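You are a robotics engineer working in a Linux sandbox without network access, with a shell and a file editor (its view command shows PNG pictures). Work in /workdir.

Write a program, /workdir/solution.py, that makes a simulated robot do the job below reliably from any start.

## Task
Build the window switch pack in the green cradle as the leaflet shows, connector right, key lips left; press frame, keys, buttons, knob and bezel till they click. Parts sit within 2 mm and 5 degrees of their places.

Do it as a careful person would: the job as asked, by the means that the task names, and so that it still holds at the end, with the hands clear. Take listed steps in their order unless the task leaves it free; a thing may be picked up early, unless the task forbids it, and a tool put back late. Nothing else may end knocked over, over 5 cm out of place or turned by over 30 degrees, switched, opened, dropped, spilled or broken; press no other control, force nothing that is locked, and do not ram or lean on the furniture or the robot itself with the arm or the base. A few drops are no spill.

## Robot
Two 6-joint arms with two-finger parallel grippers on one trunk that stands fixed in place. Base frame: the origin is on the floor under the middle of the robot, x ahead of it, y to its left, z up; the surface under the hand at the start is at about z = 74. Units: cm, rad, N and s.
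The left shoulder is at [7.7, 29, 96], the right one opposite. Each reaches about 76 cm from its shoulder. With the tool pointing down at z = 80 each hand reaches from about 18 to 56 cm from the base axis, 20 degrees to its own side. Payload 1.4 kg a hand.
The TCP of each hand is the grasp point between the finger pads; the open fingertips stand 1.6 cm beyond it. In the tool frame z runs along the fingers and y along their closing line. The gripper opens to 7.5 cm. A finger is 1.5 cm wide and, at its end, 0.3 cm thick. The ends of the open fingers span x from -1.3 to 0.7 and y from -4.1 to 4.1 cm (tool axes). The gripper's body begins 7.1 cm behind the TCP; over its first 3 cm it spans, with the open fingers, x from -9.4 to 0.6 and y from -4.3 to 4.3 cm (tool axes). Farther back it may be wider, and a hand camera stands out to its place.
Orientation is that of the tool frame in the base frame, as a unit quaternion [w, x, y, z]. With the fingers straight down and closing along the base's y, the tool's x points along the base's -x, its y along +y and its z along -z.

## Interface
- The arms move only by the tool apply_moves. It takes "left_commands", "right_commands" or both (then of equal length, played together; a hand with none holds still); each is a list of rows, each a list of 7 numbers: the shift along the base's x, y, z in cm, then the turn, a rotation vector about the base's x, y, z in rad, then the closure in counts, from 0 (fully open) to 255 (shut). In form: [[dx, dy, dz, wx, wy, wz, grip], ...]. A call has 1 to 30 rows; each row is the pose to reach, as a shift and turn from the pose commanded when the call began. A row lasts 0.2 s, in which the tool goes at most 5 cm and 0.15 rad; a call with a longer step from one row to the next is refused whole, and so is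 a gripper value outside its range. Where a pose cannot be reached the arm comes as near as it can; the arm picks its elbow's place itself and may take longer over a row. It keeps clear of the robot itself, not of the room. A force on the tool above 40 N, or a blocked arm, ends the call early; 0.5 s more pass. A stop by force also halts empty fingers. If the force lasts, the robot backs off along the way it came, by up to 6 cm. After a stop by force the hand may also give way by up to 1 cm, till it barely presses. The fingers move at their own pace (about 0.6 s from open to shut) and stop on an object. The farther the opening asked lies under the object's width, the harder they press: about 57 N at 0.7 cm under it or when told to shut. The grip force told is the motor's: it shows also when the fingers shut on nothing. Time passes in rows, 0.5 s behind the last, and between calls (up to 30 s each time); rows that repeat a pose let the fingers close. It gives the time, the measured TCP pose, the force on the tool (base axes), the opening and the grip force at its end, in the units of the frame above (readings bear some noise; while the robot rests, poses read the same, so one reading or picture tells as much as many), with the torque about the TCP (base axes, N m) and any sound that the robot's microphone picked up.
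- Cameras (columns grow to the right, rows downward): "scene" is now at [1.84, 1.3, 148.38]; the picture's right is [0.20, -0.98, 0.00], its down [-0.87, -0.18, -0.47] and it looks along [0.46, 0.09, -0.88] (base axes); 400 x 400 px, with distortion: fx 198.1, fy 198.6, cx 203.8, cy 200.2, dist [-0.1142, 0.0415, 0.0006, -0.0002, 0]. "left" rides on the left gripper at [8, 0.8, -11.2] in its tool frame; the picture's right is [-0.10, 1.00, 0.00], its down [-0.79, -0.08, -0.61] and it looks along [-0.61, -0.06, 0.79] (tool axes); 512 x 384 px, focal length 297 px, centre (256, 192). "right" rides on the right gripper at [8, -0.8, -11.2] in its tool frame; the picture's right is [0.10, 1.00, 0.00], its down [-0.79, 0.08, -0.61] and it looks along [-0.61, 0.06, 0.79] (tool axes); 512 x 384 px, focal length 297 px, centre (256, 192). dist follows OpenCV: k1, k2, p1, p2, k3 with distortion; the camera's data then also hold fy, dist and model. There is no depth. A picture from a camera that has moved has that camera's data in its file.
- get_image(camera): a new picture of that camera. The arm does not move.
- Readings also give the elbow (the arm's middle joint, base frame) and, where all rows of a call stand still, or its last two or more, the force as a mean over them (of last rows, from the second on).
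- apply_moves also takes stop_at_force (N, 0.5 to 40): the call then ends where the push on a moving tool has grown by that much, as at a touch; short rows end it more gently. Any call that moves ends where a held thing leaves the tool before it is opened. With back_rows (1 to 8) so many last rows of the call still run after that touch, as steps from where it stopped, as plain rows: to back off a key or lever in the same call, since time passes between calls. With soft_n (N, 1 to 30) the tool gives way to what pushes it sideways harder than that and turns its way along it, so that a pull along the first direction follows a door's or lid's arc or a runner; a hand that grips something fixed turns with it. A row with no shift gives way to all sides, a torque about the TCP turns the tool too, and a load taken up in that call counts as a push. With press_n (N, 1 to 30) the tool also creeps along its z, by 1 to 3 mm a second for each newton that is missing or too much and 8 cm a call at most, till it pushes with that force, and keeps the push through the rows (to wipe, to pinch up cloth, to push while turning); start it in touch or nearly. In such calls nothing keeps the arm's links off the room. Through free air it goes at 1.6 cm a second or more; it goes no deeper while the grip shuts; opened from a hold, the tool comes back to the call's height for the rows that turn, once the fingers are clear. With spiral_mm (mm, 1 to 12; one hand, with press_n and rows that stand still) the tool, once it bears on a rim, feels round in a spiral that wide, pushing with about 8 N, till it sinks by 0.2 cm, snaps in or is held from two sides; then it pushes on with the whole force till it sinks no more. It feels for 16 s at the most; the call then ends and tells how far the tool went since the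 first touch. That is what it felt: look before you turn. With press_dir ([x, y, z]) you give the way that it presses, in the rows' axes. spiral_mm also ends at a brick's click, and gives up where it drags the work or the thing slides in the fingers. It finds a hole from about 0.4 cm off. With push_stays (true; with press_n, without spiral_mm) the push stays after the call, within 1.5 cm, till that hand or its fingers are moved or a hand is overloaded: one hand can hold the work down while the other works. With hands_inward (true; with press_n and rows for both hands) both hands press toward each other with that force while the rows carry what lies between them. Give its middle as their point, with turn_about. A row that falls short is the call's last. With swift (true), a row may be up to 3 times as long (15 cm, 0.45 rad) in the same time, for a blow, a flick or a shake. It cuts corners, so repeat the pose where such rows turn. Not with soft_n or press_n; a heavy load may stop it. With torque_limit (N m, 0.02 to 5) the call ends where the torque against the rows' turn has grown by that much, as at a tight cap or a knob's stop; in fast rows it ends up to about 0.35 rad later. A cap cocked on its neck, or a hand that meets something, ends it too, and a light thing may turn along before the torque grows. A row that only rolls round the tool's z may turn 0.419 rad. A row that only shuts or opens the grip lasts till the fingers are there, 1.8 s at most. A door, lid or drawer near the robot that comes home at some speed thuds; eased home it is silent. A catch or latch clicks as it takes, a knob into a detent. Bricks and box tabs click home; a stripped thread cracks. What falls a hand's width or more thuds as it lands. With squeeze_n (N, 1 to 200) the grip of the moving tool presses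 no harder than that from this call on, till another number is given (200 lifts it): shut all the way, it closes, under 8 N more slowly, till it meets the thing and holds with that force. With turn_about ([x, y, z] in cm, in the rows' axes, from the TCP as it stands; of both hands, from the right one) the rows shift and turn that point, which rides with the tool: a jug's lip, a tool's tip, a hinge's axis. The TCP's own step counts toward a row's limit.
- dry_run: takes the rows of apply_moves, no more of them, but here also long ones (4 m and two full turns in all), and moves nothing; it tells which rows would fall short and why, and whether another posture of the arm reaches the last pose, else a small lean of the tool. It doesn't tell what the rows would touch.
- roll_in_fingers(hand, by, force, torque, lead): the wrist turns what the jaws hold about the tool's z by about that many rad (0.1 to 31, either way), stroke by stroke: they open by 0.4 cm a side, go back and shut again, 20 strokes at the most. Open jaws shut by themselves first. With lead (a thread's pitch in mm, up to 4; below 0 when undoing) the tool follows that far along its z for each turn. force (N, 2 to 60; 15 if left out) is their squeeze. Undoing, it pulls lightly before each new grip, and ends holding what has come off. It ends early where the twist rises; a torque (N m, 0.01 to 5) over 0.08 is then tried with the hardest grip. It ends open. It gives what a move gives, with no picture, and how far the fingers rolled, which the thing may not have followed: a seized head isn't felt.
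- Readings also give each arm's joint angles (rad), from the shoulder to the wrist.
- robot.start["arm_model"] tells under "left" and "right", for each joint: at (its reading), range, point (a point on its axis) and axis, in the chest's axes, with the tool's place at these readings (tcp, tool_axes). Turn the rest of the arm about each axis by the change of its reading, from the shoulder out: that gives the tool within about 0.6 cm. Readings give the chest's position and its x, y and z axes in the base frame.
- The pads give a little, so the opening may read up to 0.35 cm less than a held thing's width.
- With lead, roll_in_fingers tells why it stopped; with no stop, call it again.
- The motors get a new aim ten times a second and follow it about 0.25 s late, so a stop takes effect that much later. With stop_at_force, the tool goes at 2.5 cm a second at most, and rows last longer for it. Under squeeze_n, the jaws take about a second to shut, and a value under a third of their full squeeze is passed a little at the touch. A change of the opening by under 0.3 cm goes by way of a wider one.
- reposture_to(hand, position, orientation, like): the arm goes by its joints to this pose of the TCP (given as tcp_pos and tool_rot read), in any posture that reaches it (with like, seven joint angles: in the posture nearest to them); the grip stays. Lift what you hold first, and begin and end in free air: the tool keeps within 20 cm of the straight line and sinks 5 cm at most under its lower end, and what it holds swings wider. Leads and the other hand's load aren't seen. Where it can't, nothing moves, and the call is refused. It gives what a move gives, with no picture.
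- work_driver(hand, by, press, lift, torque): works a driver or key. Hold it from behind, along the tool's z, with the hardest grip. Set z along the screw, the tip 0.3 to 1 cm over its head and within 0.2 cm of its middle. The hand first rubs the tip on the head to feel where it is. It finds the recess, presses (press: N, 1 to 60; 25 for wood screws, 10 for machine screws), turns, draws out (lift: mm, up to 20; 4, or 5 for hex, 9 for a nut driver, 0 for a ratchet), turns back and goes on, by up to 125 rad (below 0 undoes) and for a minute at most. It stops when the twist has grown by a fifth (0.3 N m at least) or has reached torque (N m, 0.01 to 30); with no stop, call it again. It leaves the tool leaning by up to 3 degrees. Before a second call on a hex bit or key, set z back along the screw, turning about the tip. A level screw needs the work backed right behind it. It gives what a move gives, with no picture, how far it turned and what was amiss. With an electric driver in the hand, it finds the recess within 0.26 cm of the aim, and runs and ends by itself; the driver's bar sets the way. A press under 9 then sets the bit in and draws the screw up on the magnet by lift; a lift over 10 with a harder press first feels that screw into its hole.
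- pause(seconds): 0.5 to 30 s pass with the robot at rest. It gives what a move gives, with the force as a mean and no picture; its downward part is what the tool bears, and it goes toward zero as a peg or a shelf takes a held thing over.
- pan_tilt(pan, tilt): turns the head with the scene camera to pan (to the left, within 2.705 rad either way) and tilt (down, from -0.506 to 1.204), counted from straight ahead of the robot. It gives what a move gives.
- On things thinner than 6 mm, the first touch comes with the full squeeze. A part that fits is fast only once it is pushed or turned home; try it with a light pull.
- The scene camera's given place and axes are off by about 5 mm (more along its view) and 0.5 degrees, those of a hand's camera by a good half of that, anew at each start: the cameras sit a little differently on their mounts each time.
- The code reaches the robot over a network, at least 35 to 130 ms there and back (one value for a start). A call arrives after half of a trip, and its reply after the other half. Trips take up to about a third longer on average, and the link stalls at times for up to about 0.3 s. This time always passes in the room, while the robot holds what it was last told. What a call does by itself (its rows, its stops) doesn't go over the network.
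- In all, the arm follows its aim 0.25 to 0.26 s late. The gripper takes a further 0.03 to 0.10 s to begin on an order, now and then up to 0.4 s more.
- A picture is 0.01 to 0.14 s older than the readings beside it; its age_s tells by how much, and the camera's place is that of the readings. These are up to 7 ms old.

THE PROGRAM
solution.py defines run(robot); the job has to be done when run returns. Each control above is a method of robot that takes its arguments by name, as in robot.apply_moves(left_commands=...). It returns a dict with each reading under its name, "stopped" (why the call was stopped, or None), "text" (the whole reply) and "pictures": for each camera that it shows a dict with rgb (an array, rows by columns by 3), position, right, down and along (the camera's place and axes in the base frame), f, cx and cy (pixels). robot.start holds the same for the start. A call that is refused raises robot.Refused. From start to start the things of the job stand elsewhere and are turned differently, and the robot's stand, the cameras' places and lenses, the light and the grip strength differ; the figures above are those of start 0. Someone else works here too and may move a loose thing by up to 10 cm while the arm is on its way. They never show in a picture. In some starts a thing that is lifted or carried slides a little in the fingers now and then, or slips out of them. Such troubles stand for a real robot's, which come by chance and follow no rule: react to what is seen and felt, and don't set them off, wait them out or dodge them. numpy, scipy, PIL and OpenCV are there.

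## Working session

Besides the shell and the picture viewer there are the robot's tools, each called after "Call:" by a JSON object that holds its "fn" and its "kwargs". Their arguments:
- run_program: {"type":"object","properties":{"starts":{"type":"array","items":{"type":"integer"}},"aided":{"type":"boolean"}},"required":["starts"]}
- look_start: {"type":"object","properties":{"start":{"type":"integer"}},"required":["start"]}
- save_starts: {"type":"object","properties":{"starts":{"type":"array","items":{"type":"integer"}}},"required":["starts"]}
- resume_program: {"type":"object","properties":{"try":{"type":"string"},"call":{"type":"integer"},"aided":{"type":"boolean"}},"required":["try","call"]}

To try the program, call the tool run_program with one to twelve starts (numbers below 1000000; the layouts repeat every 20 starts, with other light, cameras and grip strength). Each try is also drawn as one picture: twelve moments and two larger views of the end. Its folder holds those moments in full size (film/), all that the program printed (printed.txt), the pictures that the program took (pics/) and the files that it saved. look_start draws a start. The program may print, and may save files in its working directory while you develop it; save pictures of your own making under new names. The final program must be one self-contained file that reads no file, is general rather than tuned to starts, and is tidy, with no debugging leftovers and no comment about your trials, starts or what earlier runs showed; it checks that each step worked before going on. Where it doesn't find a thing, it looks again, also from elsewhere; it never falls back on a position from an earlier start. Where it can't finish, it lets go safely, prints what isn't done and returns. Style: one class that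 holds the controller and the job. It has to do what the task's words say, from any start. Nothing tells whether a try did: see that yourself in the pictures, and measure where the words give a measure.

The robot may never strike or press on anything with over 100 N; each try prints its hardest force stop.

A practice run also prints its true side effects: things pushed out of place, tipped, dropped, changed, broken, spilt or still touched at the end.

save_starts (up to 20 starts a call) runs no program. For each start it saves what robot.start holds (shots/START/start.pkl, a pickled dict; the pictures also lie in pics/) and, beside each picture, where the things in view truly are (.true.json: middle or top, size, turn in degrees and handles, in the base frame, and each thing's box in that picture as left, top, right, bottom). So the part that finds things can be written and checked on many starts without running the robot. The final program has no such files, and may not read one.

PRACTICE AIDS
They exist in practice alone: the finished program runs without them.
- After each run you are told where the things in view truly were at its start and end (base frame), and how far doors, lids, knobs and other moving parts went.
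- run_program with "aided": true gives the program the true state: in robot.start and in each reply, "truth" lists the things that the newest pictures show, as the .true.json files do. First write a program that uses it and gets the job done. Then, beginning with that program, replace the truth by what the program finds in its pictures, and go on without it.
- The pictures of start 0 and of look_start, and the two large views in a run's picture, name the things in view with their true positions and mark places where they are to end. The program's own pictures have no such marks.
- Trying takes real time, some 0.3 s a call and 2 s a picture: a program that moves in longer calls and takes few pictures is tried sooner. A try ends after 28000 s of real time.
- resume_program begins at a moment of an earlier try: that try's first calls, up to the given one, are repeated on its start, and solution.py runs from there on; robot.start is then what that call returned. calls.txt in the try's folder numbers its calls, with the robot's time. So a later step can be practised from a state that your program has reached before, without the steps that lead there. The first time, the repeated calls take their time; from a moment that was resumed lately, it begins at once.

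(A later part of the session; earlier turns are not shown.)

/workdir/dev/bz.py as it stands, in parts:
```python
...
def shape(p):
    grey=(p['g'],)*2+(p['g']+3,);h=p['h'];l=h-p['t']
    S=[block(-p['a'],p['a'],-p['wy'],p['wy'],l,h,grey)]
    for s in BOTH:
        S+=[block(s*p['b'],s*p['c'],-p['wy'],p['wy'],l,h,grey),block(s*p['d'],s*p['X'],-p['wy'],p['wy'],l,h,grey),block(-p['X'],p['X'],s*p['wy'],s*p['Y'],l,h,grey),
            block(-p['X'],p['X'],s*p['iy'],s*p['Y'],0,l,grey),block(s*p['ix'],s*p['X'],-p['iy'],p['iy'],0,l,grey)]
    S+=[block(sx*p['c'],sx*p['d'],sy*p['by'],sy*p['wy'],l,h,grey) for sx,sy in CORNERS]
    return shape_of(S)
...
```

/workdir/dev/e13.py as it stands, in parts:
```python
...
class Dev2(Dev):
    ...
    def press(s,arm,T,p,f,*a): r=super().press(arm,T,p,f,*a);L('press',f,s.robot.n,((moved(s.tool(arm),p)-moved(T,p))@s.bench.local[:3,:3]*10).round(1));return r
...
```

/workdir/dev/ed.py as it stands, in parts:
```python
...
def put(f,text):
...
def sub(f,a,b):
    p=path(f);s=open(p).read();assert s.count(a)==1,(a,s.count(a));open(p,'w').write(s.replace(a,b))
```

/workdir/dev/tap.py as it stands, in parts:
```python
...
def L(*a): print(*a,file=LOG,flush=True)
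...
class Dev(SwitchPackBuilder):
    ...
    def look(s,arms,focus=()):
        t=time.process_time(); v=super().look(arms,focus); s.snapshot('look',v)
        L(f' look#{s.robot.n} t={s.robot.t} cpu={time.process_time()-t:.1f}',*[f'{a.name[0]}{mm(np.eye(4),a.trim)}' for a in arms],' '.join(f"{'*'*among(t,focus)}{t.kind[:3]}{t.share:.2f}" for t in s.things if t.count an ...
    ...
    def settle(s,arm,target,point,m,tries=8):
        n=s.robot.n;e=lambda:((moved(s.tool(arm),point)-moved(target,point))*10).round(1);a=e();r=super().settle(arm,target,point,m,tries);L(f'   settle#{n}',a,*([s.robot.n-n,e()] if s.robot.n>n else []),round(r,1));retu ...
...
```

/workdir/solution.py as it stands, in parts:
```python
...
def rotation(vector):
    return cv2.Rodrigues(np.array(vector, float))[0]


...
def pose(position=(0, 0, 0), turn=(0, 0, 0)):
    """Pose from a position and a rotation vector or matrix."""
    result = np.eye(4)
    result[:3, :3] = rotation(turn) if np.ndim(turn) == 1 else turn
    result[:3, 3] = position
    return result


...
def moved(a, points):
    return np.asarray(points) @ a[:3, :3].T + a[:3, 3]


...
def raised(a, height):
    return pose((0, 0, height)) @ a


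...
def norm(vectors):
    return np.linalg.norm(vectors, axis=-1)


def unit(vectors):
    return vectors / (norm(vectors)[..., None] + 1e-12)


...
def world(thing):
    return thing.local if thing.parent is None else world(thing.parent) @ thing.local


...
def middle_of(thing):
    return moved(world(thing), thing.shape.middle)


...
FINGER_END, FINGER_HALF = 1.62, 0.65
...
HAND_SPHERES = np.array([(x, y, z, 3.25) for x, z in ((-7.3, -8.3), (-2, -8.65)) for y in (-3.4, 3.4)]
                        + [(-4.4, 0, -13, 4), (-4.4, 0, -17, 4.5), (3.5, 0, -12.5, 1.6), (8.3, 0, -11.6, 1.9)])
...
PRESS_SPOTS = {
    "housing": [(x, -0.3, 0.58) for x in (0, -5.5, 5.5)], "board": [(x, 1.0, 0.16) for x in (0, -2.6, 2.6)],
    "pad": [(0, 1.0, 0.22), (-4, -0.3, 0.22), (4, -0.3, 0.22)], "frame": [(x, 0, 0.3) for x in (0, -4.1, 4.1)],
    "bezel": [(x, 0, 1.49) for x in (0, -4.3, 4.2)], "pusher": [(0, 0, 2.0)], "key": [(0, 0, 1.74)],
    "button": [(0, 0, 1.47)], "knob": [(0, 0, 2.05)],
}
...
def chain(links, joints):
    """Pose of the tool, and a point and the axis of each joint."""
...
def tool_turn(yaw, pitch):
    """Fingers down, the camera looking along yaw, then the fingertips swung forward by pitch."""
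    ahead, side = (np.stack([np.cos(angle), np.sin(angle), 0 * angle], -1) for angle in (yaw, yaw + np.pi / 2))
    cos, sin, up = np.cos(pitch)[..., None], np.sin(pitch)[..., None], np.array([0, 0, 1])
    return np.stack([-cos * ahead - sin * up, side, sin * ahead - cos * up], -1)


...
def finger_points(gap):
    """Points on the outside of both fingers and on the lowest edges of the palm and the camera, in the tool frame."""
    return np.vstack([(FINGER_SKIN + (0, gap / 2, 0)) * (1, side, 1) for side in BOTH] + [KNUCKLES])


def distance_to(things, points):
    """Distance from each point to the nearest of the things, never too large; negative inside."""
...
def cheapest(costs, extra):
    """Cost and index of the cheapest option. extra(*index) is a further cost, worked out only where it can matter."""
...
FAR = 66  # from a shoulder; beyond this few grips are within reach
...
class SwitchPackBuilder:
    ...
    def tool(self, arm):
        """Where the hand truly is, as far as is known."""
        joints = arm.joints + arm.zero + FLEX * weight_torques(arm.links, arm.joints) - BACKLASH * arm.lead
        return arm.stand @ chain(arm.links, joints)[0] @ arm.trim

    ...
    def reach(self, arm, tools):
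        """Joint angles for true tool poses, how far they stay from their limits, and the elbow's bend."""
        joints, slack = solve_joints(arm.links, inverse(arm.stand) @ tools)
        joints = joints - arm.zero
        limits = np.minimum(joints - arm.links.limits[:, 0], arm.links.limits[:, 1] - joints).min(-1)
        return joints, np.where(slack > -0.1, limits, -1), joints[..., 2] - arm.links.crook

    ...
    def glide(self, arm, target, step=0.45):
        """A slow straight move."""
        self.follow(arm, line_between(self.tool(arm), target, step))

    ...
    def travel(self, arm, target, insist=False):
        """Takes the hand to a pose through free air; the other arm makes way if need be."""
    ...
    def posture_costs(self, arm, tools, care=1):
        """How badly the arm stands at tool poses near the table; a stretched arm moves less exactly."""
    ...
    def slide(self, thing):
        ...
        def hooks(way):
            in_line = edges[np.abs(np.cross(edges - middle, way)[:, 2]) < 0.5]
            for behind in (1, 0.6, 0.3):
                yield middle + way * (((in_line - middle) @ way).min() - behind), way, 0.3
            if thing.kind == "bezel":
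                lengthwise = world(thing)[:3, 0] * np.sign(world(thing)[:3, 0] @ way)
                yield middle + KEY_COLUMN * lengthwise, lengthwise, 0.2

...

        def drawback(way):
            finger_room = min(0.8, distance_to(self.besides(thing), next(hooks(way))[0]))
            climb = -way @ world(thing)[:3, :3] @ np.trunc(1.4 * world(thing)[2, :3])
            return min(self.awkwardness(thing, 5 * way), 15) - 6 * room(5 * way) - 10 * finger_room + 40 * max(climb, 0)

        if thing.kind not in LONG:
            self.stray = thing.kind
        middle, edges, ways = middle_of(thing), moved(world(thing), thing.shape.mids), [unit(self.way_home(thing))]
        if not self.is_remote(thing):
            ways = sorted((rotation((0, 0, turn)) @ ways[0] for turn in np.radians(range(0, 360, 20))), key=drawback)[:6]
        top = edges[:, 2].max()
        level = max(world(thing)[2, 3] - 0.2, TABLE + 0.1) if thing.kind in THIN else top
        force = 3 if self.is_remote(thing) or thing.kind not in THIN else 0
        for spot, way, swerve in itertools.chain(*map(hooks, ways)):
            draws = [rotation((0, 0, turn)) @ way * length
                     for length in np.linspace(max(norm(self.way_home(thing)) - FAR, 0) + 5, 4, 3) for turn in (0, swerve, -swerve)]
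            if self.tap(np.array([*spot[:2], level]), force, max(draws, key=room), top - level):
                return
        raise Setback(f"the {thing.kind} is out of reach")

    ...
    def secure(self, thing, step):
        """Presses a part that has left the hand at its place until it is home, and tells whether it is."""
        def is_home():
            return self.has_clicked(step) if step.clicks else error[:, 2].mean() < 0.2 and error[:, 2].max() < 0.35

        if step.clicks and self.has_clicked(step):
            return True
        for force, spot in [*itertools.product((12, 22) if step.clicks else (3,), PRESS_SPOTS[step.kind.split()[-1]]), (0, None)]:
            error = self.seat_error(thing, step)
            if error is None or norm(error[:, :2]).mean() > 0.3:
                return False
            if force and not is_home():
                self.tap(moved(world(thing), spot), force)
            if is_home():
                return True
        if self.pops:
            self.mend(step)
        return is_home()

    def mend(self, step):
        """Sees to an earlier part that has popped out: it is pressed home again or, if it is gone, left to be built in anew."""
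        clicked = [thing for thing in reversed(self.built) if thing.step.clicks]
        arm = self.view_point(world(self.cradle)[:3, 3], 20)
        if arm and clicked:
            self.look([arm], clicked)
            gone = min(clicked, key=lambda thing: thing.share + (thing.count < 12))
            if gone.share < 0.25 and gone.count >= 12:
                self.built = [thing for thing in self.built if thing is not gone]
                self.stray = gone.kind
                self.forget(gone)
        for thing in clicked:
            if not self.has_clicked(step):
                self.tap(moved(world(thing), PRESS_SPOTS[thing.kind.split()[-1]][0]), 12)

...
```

View /workdir/dev/sheet.png

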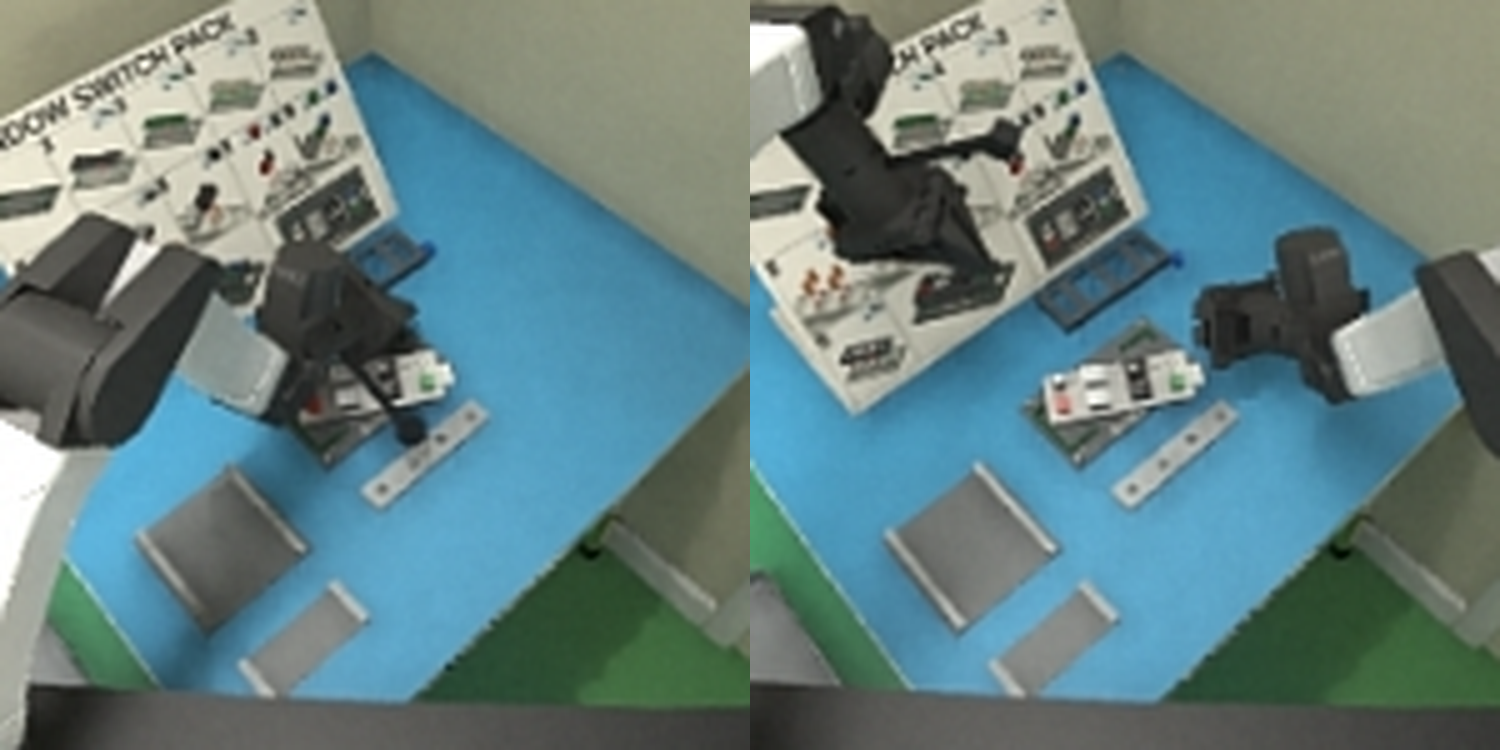

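```bash
cd /workdir/dev; grep -n -A7 "^HAND_SPHERES\|^KNUCKLES\|^FINGER_SKIN" src/*.py | cut -c1-190 | head -40; cat ed.py; cat tap.py; cat e13.py; cat lib.py; cat s2.sh l.sh
```

```text
src/b_shapes.py:136:FINGER_SKIN = np.array([(x, y, FINGER_END - up) for up in (0, 0.4, 0.8, 1.3, 2, 2.8, 4, 5.5)
src/b_shapes.py-137-                        for x in np.linspace(FINGER_HALF, -FINGER_HALF - 0.8 * up, int(3.6 + min(up, 3) * 1.4))
src/b_shapes.py-138-                        for y in (0, np.interp(up, FINGER_SECTIONS[:, 0], FINGER_SECTIONS[:, 2]))])
src/b_shapes.py-139-FINGER_SPHERES = [(-0.3, 0.6, 0.9), (-1.4, -1.8, 1.8), (-2.6, -4.4, 2.6)]
src/b_shapes.py:140:KNUCKLES = np.array([(x, y * half, z) for x, half, z in ((-9.4, 4.3, -7.1), (9.5, 2, -10)) for y in np.linspace(-1, 1, 5)])
src/b_shapes.py:141:HAND_SPHERES = np.array([(x, y, z, 3.25) for x, z in ((-7.3, -8.3), (-2, -8.65)) for y in (-3.4, 3.4)]
src/b_shapes.py-142-                        + [(-4.4, 0, -13, 4), (-4.4, 0, -17, 4.5), (3.5, 0, -12.5, 1.6), (8.3, 0, -11.6, 1.9)])
src/b_shapes.py-143-PALM = shape_of([block(-9.4, 0.6, -4.3, 4.3, -9.6, -6.2, (60, 62, 62), False),
src/b_shapes.py-144-                 disc(-4.4, 0, 3, -20, -9.6, (60, 62, 62), 8, False)])
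src/b_shapes.py-145-SHAPES = {
src/b_shapes.py-146-    "cradle": cradle_shape(), "rack": rack_shape(), "rails": rails_shape(), "rest": rest_shape(),
src/b_shapes.py-147-    "housing": housing_shape(), "board": board_shape(), "pad": pad_shape(), "frame": frame_shape(),
src/b_shapes.py-148-    "bezel": bezel_shape(True), "lifted bezel": bezel_shape(False), "pusher": pusher_shape(), "knob": knob_shape(),
"tiny source editing helpers: put(file,text) replaces top-level defs / methods by name; sub(file,a,b)"
import re,glob
def path(f): return glob.glob(f'/workdir/dev/src/{f}*.py')[0] if len(f)==1 else f
def span(s,name,ind):
    m=re.search(rf'^{ind}def {name}\(',s,re.M)
    if not m: return None
    e=re.search(rf'\n\n+(?= {{0,{len(ind)}}}\S)',s[m.start():])
    return m.start(),(m.start()+e.start() if e else len(s.rstrip('\n')))
def put(f,text):
    p=path(f);s=open(p).read();text=text.strip('\n');ind=re.match(' *',text).group();last=None
    for d in re.split(rf'\n\n+(?={ind}def )',text):
        name=re.match(r' *def (\w+)',d).group(1);sp=span(s,name,ind);gap='\n\n' if ind else '\n\n\n'
        if sp: s=s[:sp[0]]+d+s[sp[1]:]
        elif last: e=span(s,last,ind)[1]; s=s[:e]+gap+d+s[e:]
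        else: s=s.rstrip('\n')+gap+d+'\n'
        last=name
    open(p,'w').write(s)
def drop(f,*names):
    p=path(f);s=open(p).read()
    for n in names:
        a,b=span(s,n,'') or span(s,n,'    '); s=s[:a].rstrip('\n')+s[b:]
    open(p,'w').write(s)
def sub(f,a,b):
    p=path(f);s=open(p).read();assert s.count(a)==1,(a,s.count(a));open(p,'w').write(s.replace(a,b))


# ======== DEV HARNESS
import pickle, time, traceback, re, os
LOG=open('log.txt','w')
np.set_printoptions(precision=2,suppress=True,linewidth=220)
def L(*a): print(*a,file=LOG,flush=True)
USUAL=re.compile(r"(left|right)_(tcp_pos|tool_rot|ft_force|mean force|torque|finger_gap|grip_force|joint angles|elbow)|stopped|text|time|chest|head pan|pictures|taken|truth|(left|right) joints allow")
class Tap:
    def __init__(s,robot):
        s.r=robot; s.start=robot.start; s.Refused=robot.Refused; s.n=0; s.f=open('calls.pkl','wb'); pickle.dump(('start',{},dict(robot.start)),s.f); s.t=0; s.odd=[]
    def mark(s,tag,**kw): pickle.dump(('mark',dict(kw,tag=tag),None),s.f); s.f.flush()
    def __getattr__(s,name):
        def call(**kw):
            s.n+=1
            out=getattr(s.r,name)(**kw); o=dict(out)
            o['pictures']={c:{**p,'rgb':None} for c,p in (out.get('pictures') or {}).items()}; o['n']=s.n
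            pickle.dump((name,kw,o),s.f); s.f.flush(); s.t=out.get('time',s.t)
            if out.get('truth'): s.truth=out['truth']
            odd={k:v for k,v in out.items() if not USUAL.match(k)}
            if out.get('stopped'): odd['stopped']=out['stopped']
            if odd and not (name=='dry_run' and not any('short' in k for k in odd)): L('   !',s.n,name,str(odd)[:300]); s.odd.append(odd)
            return out
        return call
NAMES={'dark grey housing':'housing','green circuit board':'board','silicone key pad':'pad','white guide frame':'frame','grey trim bezel':'bezel','orange pusher':'pusher','silver window key':'silver key','black window key':'black key','red push button':'red button','green push button':'green button','blue push button':'blue button','black mirror knob':'knob'}
def mm(a,b): return (offset(a,b)*[10,10,10,57.3,57.3,57.3]).round(1)
def desc(t): return f"{t.kind}@{t.local[:3,3].round(1)}{np.degrees(heading(t.local)):.0f}/{np.degrees(np.arccos(np.clip(t.local[2,2],-1,1))):.0f} s{t.share:.2f}x{t.count:.0f}"
class Dev(SwitchPackBuilder):
    def snapshot(s,tag,views):
        s.robot.mark(tag,n=s.robot.n,cams=[world(v) for v in views],bench=s.bench.local,mat=s.mat,leaflet=s.room[1].local,things=[dict(kind=t.kind,pose=world(t),share=t.share,count=t.count,sigma=t.sigma,held=t.parent is not s.bench,built=t.step is not None) for t in s.things],
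            arms=[dict(hand=a.hand.local,mount=a.mount.local,gap=a.gap if a.held else a.opening,zero=a.zero,joints=a.joints,lead=a.lead,opening=a.opening) for a in s.arms])
    def look(s,arms,focus=()):
        t=time.process_time(); v=super().look(arms,focus); s.snapshot('look',v)
        L(f' look#{s.robot.n} t={s.robot.t} cpu={time.process_time()-t:.1f}',*[f'{a.name[0]}{mm(np.eye(4),a.trim)}' for a in arms],' '.join(f"{'*'*among(t,focus)}{t.kind[:3]}{t.share:.2f}" for t in s.things if t.count and (among(t,focus) or t.share<.6)),*[f'held{mm(a.held.prior,a.held.local)}' for a in arms if a.held]); return v
    def plan(s,t,st):
        p=super().plan(t,st); L('plan',desc(t),p and (p.arm.name,round(-np.degrees(np.arcsin((world(t)@p.grip)[2,0]))),round(float(p.cost),1),p.rest is not None)); return p
    def settle(s,arm,target,point,m,tries=8):
        n=s.robot.n;e=lambda:((moved(s.tool(arm),point)-moved(target,point))*10).round(1);a=e();r=super().settle(arm,target,point,m,tries);L(f'   settle#{n}',a,*([s.robot.n-n,e()] if s.robot.n>n else []),round(r,1));return r
    def rel(s,arm,step): return mm(s.seat(step),s.tool(arm)@arm.held.local)
    def take_stock(s,view,*a):
        t=time.process_time(); old=list(s.things); super().take_stock(view,*a); s.snapshot('stock',[view])
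        for x in old:
            if not among(x,s.things): L('   - lost',desc(x))
        for x in s.things:
            if not among(x,old): L('   + new',desc(x),f"e{getattr(x,'error',0):.2f} m{getattr(x,'merit',0):.2f}")
        if time.process_time()-t>.2: L(f'   stock cpu={time.process_time()-t:.1f}')
import builtins
def print(*a,**k):
    if 'file' in k: return builtins.print(*a,**k)
    L('PRINT',*a)
class Dev2(Dev):
    def tr(s,th):
        c=[x for x in getattr(s.robot,'__dict__').get('truth',[]) if NAMES.get(x['name'])==th.kind]
        if c: x=min(c,key=lambda x:norm(x['centre']-world(th)[:3,3]));return x['centre'],x['yaw'],x['tilt'],x['foot_top_z']
    def build_in(s,step): L('=====',step.kind,s.robot.n,s.robot.t);s.step=step;return super().build_in(step)
    def align(s,arm,step,sc): super().align(arm,step,sc);L('sunk',s.robot.n,s.rel(arm,step))
    def press(s,arm,T,p,f,*a): r=super().press(arm,T,p,f,*a);L('press',f,s.robot.n,((moved(s.tool(arm),p)-moved(T,p))@s.bench.local[:3,:3]*10).round(1));return r
    def take_hold(s,arm,plan,w): super().take_hold(arm,plan,w);L('gap',s.robot.n,arm.gap,plan.width,mm(inverse(plan.grip),arm.held.local))
    def seat_error(s,th,st): e=super().seat_error(th,st);L('seat',mm(s.seat(st),world(th)),round(th.share,2),s.tr(th));return e
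    def tap(s,spot,*a): L('TAP',s.robot.n,spot,*a);return super().tap(spot,*a)
    def view_point(s,p,*a,**k): r=super().view_point(p,*a,**k);L('  view',moved(inverse(s.bench.local),p)[:2].round(),r and r.name);return r
    def survey(s,v,h): super().survey(v,h);s.robot.mark('survey',n=s.robot.n,clutter=s.clutter,promise=s.promise,bare=s.bare)
def run(robot):
    t=Tap(robot); b=Dev2(t)
    try: b.build();builtins.print(len(b.built),b.snaps,b.pops)
    except Exception: L(traceback.format_exc()); builtins.print('EXC',len(b.built))
import glob,pickle,sys,time,json,os
os.environ['OMP_NUM_THREADS']=os.environ['OPENBLAS_NUM_THREADS']='1'
SRC=''.join(open(f).read() for f in sorted(glob.glob('/workdir/dev/src/*.py')));open('/tmp/all.py','w').write(SRC)
exec(compile(SRC,'/tmp/all.py','exec'))
from mont import mont,crop
np.set_printoptions(precision=2,suppress=True,linewidth=190)
def rundir(n,s=None): return sorted(glob.glob(f'/workdir/runs/{int(n):03d}_start'+('*' if s is None else str(s))))[0]
def u8(im,gamma=1): return np.clip(255*(np.maximum(im,0)/255)**gamma,0,255).astype(np.uint8)
def draw(view,found,s=2,box=None,gamma=.7,flip=True):
    im=cv2.resize(u8(view.image,gamma),None,fx=s,fy=s,interpolation=cv2.INTER_CUBIC); allp=[]
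    for p in found:
        if not p or p.view is not view: continue
        px=project(view,moved(world(p.thing),p.points))[0]; allp.append(px)
        for a,d,m,w in zip(px,p.along,p.miss,p.score):
            c=(0,255,0) if abs(m)<.5 and w>.5 else (255,255,0) if abs(m)<1 and w>.5 else (255,0,0)
            cv2.line(im,tuple((((a-d*.25+.5)*s-.5)*16).astype(int)),tuple((((a+d*.25+.5)*s-.5)*16).astype(int)),c,1,cv2.LINE_AA,4)
    if box=='auto':
        P=np.vstack(allp); box=np.r_[np.maximum(P.min(0)-10,0),P.max(0)+10].astype(int)
    if box is not None: im=im[int(box[1]*s):int(box[3]*s),int(box[0]*s):int(box[2]*s)]
    return im[::-1,::-1].copy() if flip else im
def calls(d,pics=True):
    f=open(d+'/calls.pkl','rb');out=[];files=sorted(glob.glob(d+'/pics/*.png'),key=lambda x:int(os.path.basename(x).split('_')[0]))[3:]
    while True:
        try: c=pickle.load(f)
        except Exception: return out
        if c[0]=='get_image':
            for cam,p in c[2]['pictures'].items():
                p['file']=files.pop(0); assert cam in p['file']
                if pics: p['rgb']=cv2.imread(p['file'])[...,::-1]
        out.append(c)
def state(run,s,n):
    "builder with arms' readings after call n, and things of the last look"
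    C=calls(rundir(run,s),False)
    class R: start=C[0][2]
    b=SwitchPackBuilder(R);b.C=C
    for c in C[1:]:
        if c[0]=='mark': b.m=c[1]
        elif c[0]!='dry_run':
            if c[2]['n']>n: b.next=c;break
            if c[0]!='get_image': b.note(c[2])
    return b
def looks(run,s,pick=lambda m:True):
    "yields (mark, views, things, scene) with the logged poses"
    C=calls(rundir(run,s),False);gains={}
    for i,c in enumerate(C):
        if c[0]=='mark' and c[1]['tag']=='look' and pick(c[1]):
            m=c[1];things=[node(t['pose'],shape=SHAPES[t['kind']],kind=t['kind'],t=t) for t in m['things']];F=[];P=[]
            for t in things: t.lit=not t.t['held'] or t.t['built'] or t.kind in LONG
            for a in m['arms']:
                h=node(a['hand']);F+=[node(pose((0,sd*a['gap']/2,0)),h,f,kind='finger') for sd,f in zip(BOTH,FINGERS)];P.append(node(np.eye(4),h,PALM,kind='palm'))
            V=[]
            for g,cam in zip([x for x in C[max(i-6,0):i] if x[0]=='get_image'][-len(m['cams']):],m['cams']):
                (name,p),=g[2]['pictures'].items();v=picture_view({**p,'rgb':cv2.imread(p['file'])[...,::-1]},gains.get(name));gains[name]=v.gains
                v.local=v.prior=cam;v.usable[288:]=0;v.usable*=~silhouettes(v,F,2);v.name=name;v.cam=(run,s,name);v.truth=g[2].get('truth');V.append(v)
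            yield m,V,things,things+F+P
def rebuilt(run,s,pick=lambda m:True):
    "yields (builder, mark, views) as they were just after each look"
    C=calls(rundir(run,s),False)
    class R: start=C[0][2]
    for m,V,things,scene in looks(run,s,pick):
        b=SwitchPackBuilder(R);b.bench=node(m['bench']);b.mat=m['mat'];b.room=b.room[:1]+[node(m['leaflet'],b.bench,SHAPES['leaflet'])]
        hi=b.mat[1];b.room+=[node(np.eye(4),b.bench,shape_of([w],50)) for w in (block(hi[0]+1,hi[0]+30,-90,90,-1,90,MAT),block(-90,90,hi[1]+6,hi[1]+30,-1,90,MAT))]
        for t in things: t.local=t.prior=inverse(m['bench'])@t.local;t.parent=b.bench;t.share,t.count,t.sigma=t.t['share'],t.t['count'],t.t['sigma'];t.step=STEPS[0] if t.t['built'] else None;t.play=0
        b.things=things;b.cradle=things[0];b.built=[t for t in things if t.step]
        b.promise=b.nearness(b.bench.local[:3,3],30);b.clutter=0*b.promise;b.bare=b.promise>-1
        for a,h in zip(b.arms,m['arms']): a.zero,a.joints,a.lead,a.opening=h['zero'],h['joints'],h['lead'],h['opening'];a.gap=h['gap'];a.mount.local=h['mount'];a.stand=h['hand']@inverse(b.tool(a))
        for v in V: v.scene=list(scene)
        yield b,m,V
bash sm.sh $@ | sed -E 's/ (hou|boa|pad|fra|pus|sil|bla|red|kno|gre|blu|bez)[0-9]+( (hou|boa|pad|fra|pus|sil|bla|red|kno|gre|blu|bez)[0-9]+)* ((hou|boa|pad|fra|pus|sil|bla|red|kno|gre|blu|bez)[0-9]+)/ \4/g; s/! The switch pack is built./OK/' | paste - - | cut -c1-700
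python3 lg.py $1 $2 $3 $4 300 "${5:-.}" | grep -v -E "so far.: [^,]*(, the hardest at [0-9]+ N.)?}$" | sed -E 's/array\(//g; s/[][(),]/ /g; s/  +/ /g; s/ button//g; s/PRINT Trying again: the/!/' | cut -c1-${W:-110}
```

```bash
cd /workdir/dev; sed -i 's/class R: start=C\[0\]\[2\]/class R: start=C[0][2];Refused=KeyError/' lib.py; python3 - <<'E'
from ed import *
put('i','''
    def way_home(self, arm, thing):
        """The level way from a thing to a shoulder."""
        return (arm.links.base - world(thing)[:3, 3]) * (1, 1, 0)

    def overreach(self, thing):
        """By how much a thing lies too far from the nearer shoulder."""
        return max(min(norm(self.way_home(arm, thing)) for arm in self.arms) - FAR, 0)

    def is_remote(self, thing):
        return self.overreach(thing) > 0 or distance_to(self.room[1:], middle_of(thing)) < 5
''')
sub('i','''        middle, edges, ways = middle_of(thing), moved(world(thing), thing.shape.mids), [unit(self.way_home(thing))]
        if not self.is_remote(thing):
            ways = sorted((rotation((0, 0, turn)) @ ways[0] for turn in np.radians(range(0, 360, 20))), key=drawback)[:6]
''','''        middle, edges, needed = middle_of(thing), moved(world(thing), thing.shape.mids), self.overreach(thing) + 5
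        ways = sorted(((self.way_home(arm, thing), [arm]) for arm in self.arms), key=lambda way: norm(way[0]))
        if self.is_remote(thing):
            ways.sort(key=lambda way: norm(way[0]) - 2 * room(needed * unit(way[0])))
        else:
            all_round = (rotation((0, 0, turn)) @ unit(ways[0][0]) for turn in np.radians(range(0, 360, 20)))
            ways = [(way, self.arms) for way in sorted(all_round, key=drawback)[:6]]
''')
sub('i','''        for spot, way, swerve in itertools.chain(*map(hooks, ways)):
            draws = [rotation((0, 0, turn)) @ way * length
                     for length in np.linspace(max(norm(self.way_home(thing)) - FAR, 0) + 5, 4, 3) for turn in (0, swerve, -swerve)]
            if self.tap(np.array([*spot[:2], level]), force, max(draws, key=room), top - level):
                return
''','''        for course, arms in ways:
            for spot, way, swerve in hooks(unit(course)):
                draws = [rotation((0, 0, turn)) @ way * length for length in np.linspace(needed, 4, 3) for turn in (0, swerve, -swerve)]
                if self.tap(arms, np.array([*spot[:2], level]), force, max(draws, key=room), top - level):
                    return
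''')
put('i','''
    def tap(self, arms, spot, force, draw=(0, 0, 0), depth=0):
        """Presses with the shut fingers of one of the arms on a spot, so deep beside a thing; tells whether it was within reach.

        To draw a far thing along, the hand may lie low and on its side. It must then pass the pack untouched, on its way out too.
        """
        pitches, rolls = ([0, 10, 20, *range(30, 70, 3)], range(-60, 61, 15)) if any(draw) else (range(0, 46, 5), [0])
        yaws, pitches, rolls = np.radians(list(itertools.product(range(0, 360, 5), pitches, rolls))).T
        turns = tool_turn(yaws, pitches) @ [rotation((0, 0, roll)) for roll in rolls]
        tips = np.c_[-np.clip(turns[:, 2, :2] / 0.3, -1, 1) * (0.4, 0.2), np.full(len(turns), FINGER_END)]
        tools, back = np.array([pose(spot - turn @ tip, turn) for turn, tip in zip(turns, tips)]), 4 if any(draw) else 2.5

        def room(tool, shifts, things):
            points, centres = moved(tool, finger_points(0)), moved(tool, HAND_SPHERES[:, :3])
            finger_room = distance_to(things, points[points[:, 2] > spot[2] + 0.5] + shifts[:, None]).min()
            return min(finger_room, (distance_to(things, centres + shifts[:, None]) - HAND_SPHERES[:, 3]).min())

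        def crowding(_, k):
            way = np.linspace(0, draw, 7) - (0, 0, 1.2 * any(draw))
            way_out = way[-1] - np.linspace(0, back * turns[k, :, 2], 4)
            to_pack = room(tools[k], np.vstack([way, way_out]), self.built) if any(draw) else np.inf
            return 4 * max(0.5 - room(tools[k], way, self.things), 0) + 4 * max(1 - to_pack, 0) + 40 * max(0.2 - to_pack, 0)

        flatness = 8 * any(draw) * (1 + turns[:, 2, 2])
        cost, (side, k) = cheapest(np.array([self.posture_costs(arm, tools) + flatness for arm in arms]), crowding)
        if np.isinf(cost):
            return False
        arm, hover = arms[side], raised(tools[k], depth + 0.6)
        arm.opening = 0
        self.travel(arm, raised(hover, 1.6))
        self.look([arm])
        self.glide(arm, hover)
        self.settle(arm, hover, tips[k], np.diag([7, 7, 0, 10, 10, 10]), 3)
        self.press(arm, raised(tools[k], -0.1), tips[k], force, draw)
        self.glide(arm, raised(self.tool(arm), 0.3) @ pose((0, 0, -back)))
        return True
''')
sub('i','self.tap(moved(world(thing), spot), force)','self.tap(self.arms, moved(world(thing), spot), force)')
sub('i','self.tap(moved(world(thing), PRESS_SPOTS','self.tap(self.arms, moved(world(thing), PRESS_SPOTS')
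sub('e13.py',"def tap(s,spot,*a): L('TAP',s.robot.n,spot,*a);return super().tap(spot,*a)","def tap(s,arms,spot,*a): L('TAP',s.robot.n,[x.name for x in arms],spot,*a);return super().tap(arms,spot,*a)")
E
grep -n "way_home\|self.tap(" src/*.py | cut -c1-170; cat sm.sh; cat src/*.py tap.py e13.py > ../solution.py; awk 'length>132' src/*.py | wc -l; cat chk.py | head -20
```

```text
src/i_job.py:214:    def way_home(self, arm, thing):
src/i_job.py:220:        return max(min(norm(self.way_home(arm, thing)) for arm in self.arms) - FAR, 0)
src/i_job.py:261:        ways = sorted(((self.way_home(arm, thing), [arm]) for arm in self.arms), key=lambda way: norm(way[0]))
src/i_job.py:273:                if self.tap(arms, np.array([*spot[:2], level]), force, max(draws, key=room), top - level):
src/i_job.py:455:                self.tap(self.arms, moved(world(thing), spot), force)
src/i_job.py:475:                self.tap(self.arms, moved(world(thing), PRESS_SPOTS[thing.kind.split()[-1]][0]), 12)
#!/bin/bash
# summary of a run's logs
r=$1; shift
for d in ${@:-$(ls -d /workdir/runs/${r}_start* | sed 's/.*start//')}; do echo "## $d"; grep -E "=====|PRINT|TAP|pop|thud|stopped|out of reach|Error" /workdir/runs/${r}_start$d/log.txt | sed -E 's/===== (.{3}).* ([0-9]+) ([0-9]+)\.[0-9]*/\1\2/; s/PRINT (Trying again: )?(the )?/! /; s/ +/ /g; s/TAP ([0-9]+).*/TAP\1/' | cut -c1-70 | uniq -c | sed -E 's/^ *1 //; s/^ *([0-9]+) /\1x /' | tr '\n' ' '; echo; done
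1
"static check: undefined names, unknown self attributes, harness signatures"
import ast,builtins,sys,symtable
src=open(sys.argv[1] if len(sys.argv)>1 else '/workdir/solution.py').read();tree=ast.parse(src)
top=symtable.symtable(src,'s','exec');known={s.get_name() for s in top.get_symbols() if s.is_assigned() or s.is_imported() or s.is_namespace()}|set(dir(builtins));used=set()
def walk(t):
    for s in t.get_symbols():
        if s.is_global() and s.is_referenced():
            used.add(s.get_name())
            if s.get_name() not in known: print('undefined',s.get_name(),'in',t.get_name())
    for c in t.get_children(): walk(c)
walk(top)
cls={c.name:c for c in tree.body if isinstance(c,ast.ClassDef)};M={f.name:f for f in cls['SwitchPackBuilder'].body if isinstance(f,ast.FunctionDef)}
stored={n.attr for n in ast.walk(tree) if isinstance(n,ast.Attribute) and isinstance(n.ctx,ast.Store)};called=set()
F={f.name:f for f in tree.body if isinstance(f,ast.FunctionDef)}
def arity(f,c,k):
    if any(isinstance(a,ast.Starred) for a in c.args) or f.args.vararg: return
    n=len(c.args)+k;hi=len(f.args.args);lo=hi-len(f.args.defaults)
    if n>hi or n+len(c.keywords)<lo or (not f.args.kwarg and any(x.arg and x.arg not in [a.arg for a in f.args.args] for x in c.keywords)): print('arity',f.name,c.lineno)
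for n in ast.walk(tree):
    if isinstance(n,ast.Attribute) and isinstance(n.value,ast.Name) and n.value.id=='self':
```

```bash
cd /workdir/dev; python3 - <<'E'
from ed import *
sub('i','''                draws = [rotation((0, 0, turn)) @ way * length for length in np.linspace(needed, 4, 3) for turn in (0, swerve, -swerve)]
''','''                draws = [rotation((0, 0, turn)) @ way * length
                         for length in np.linspace(needed, 4, 3) for turn in (0, swerve, -swerve)]
''')
E
cat src/*.py tap.py e13.py > ../solution.py; python3 chk.py
```

```text
unused: ['os'] ['__init__', 'build']
```

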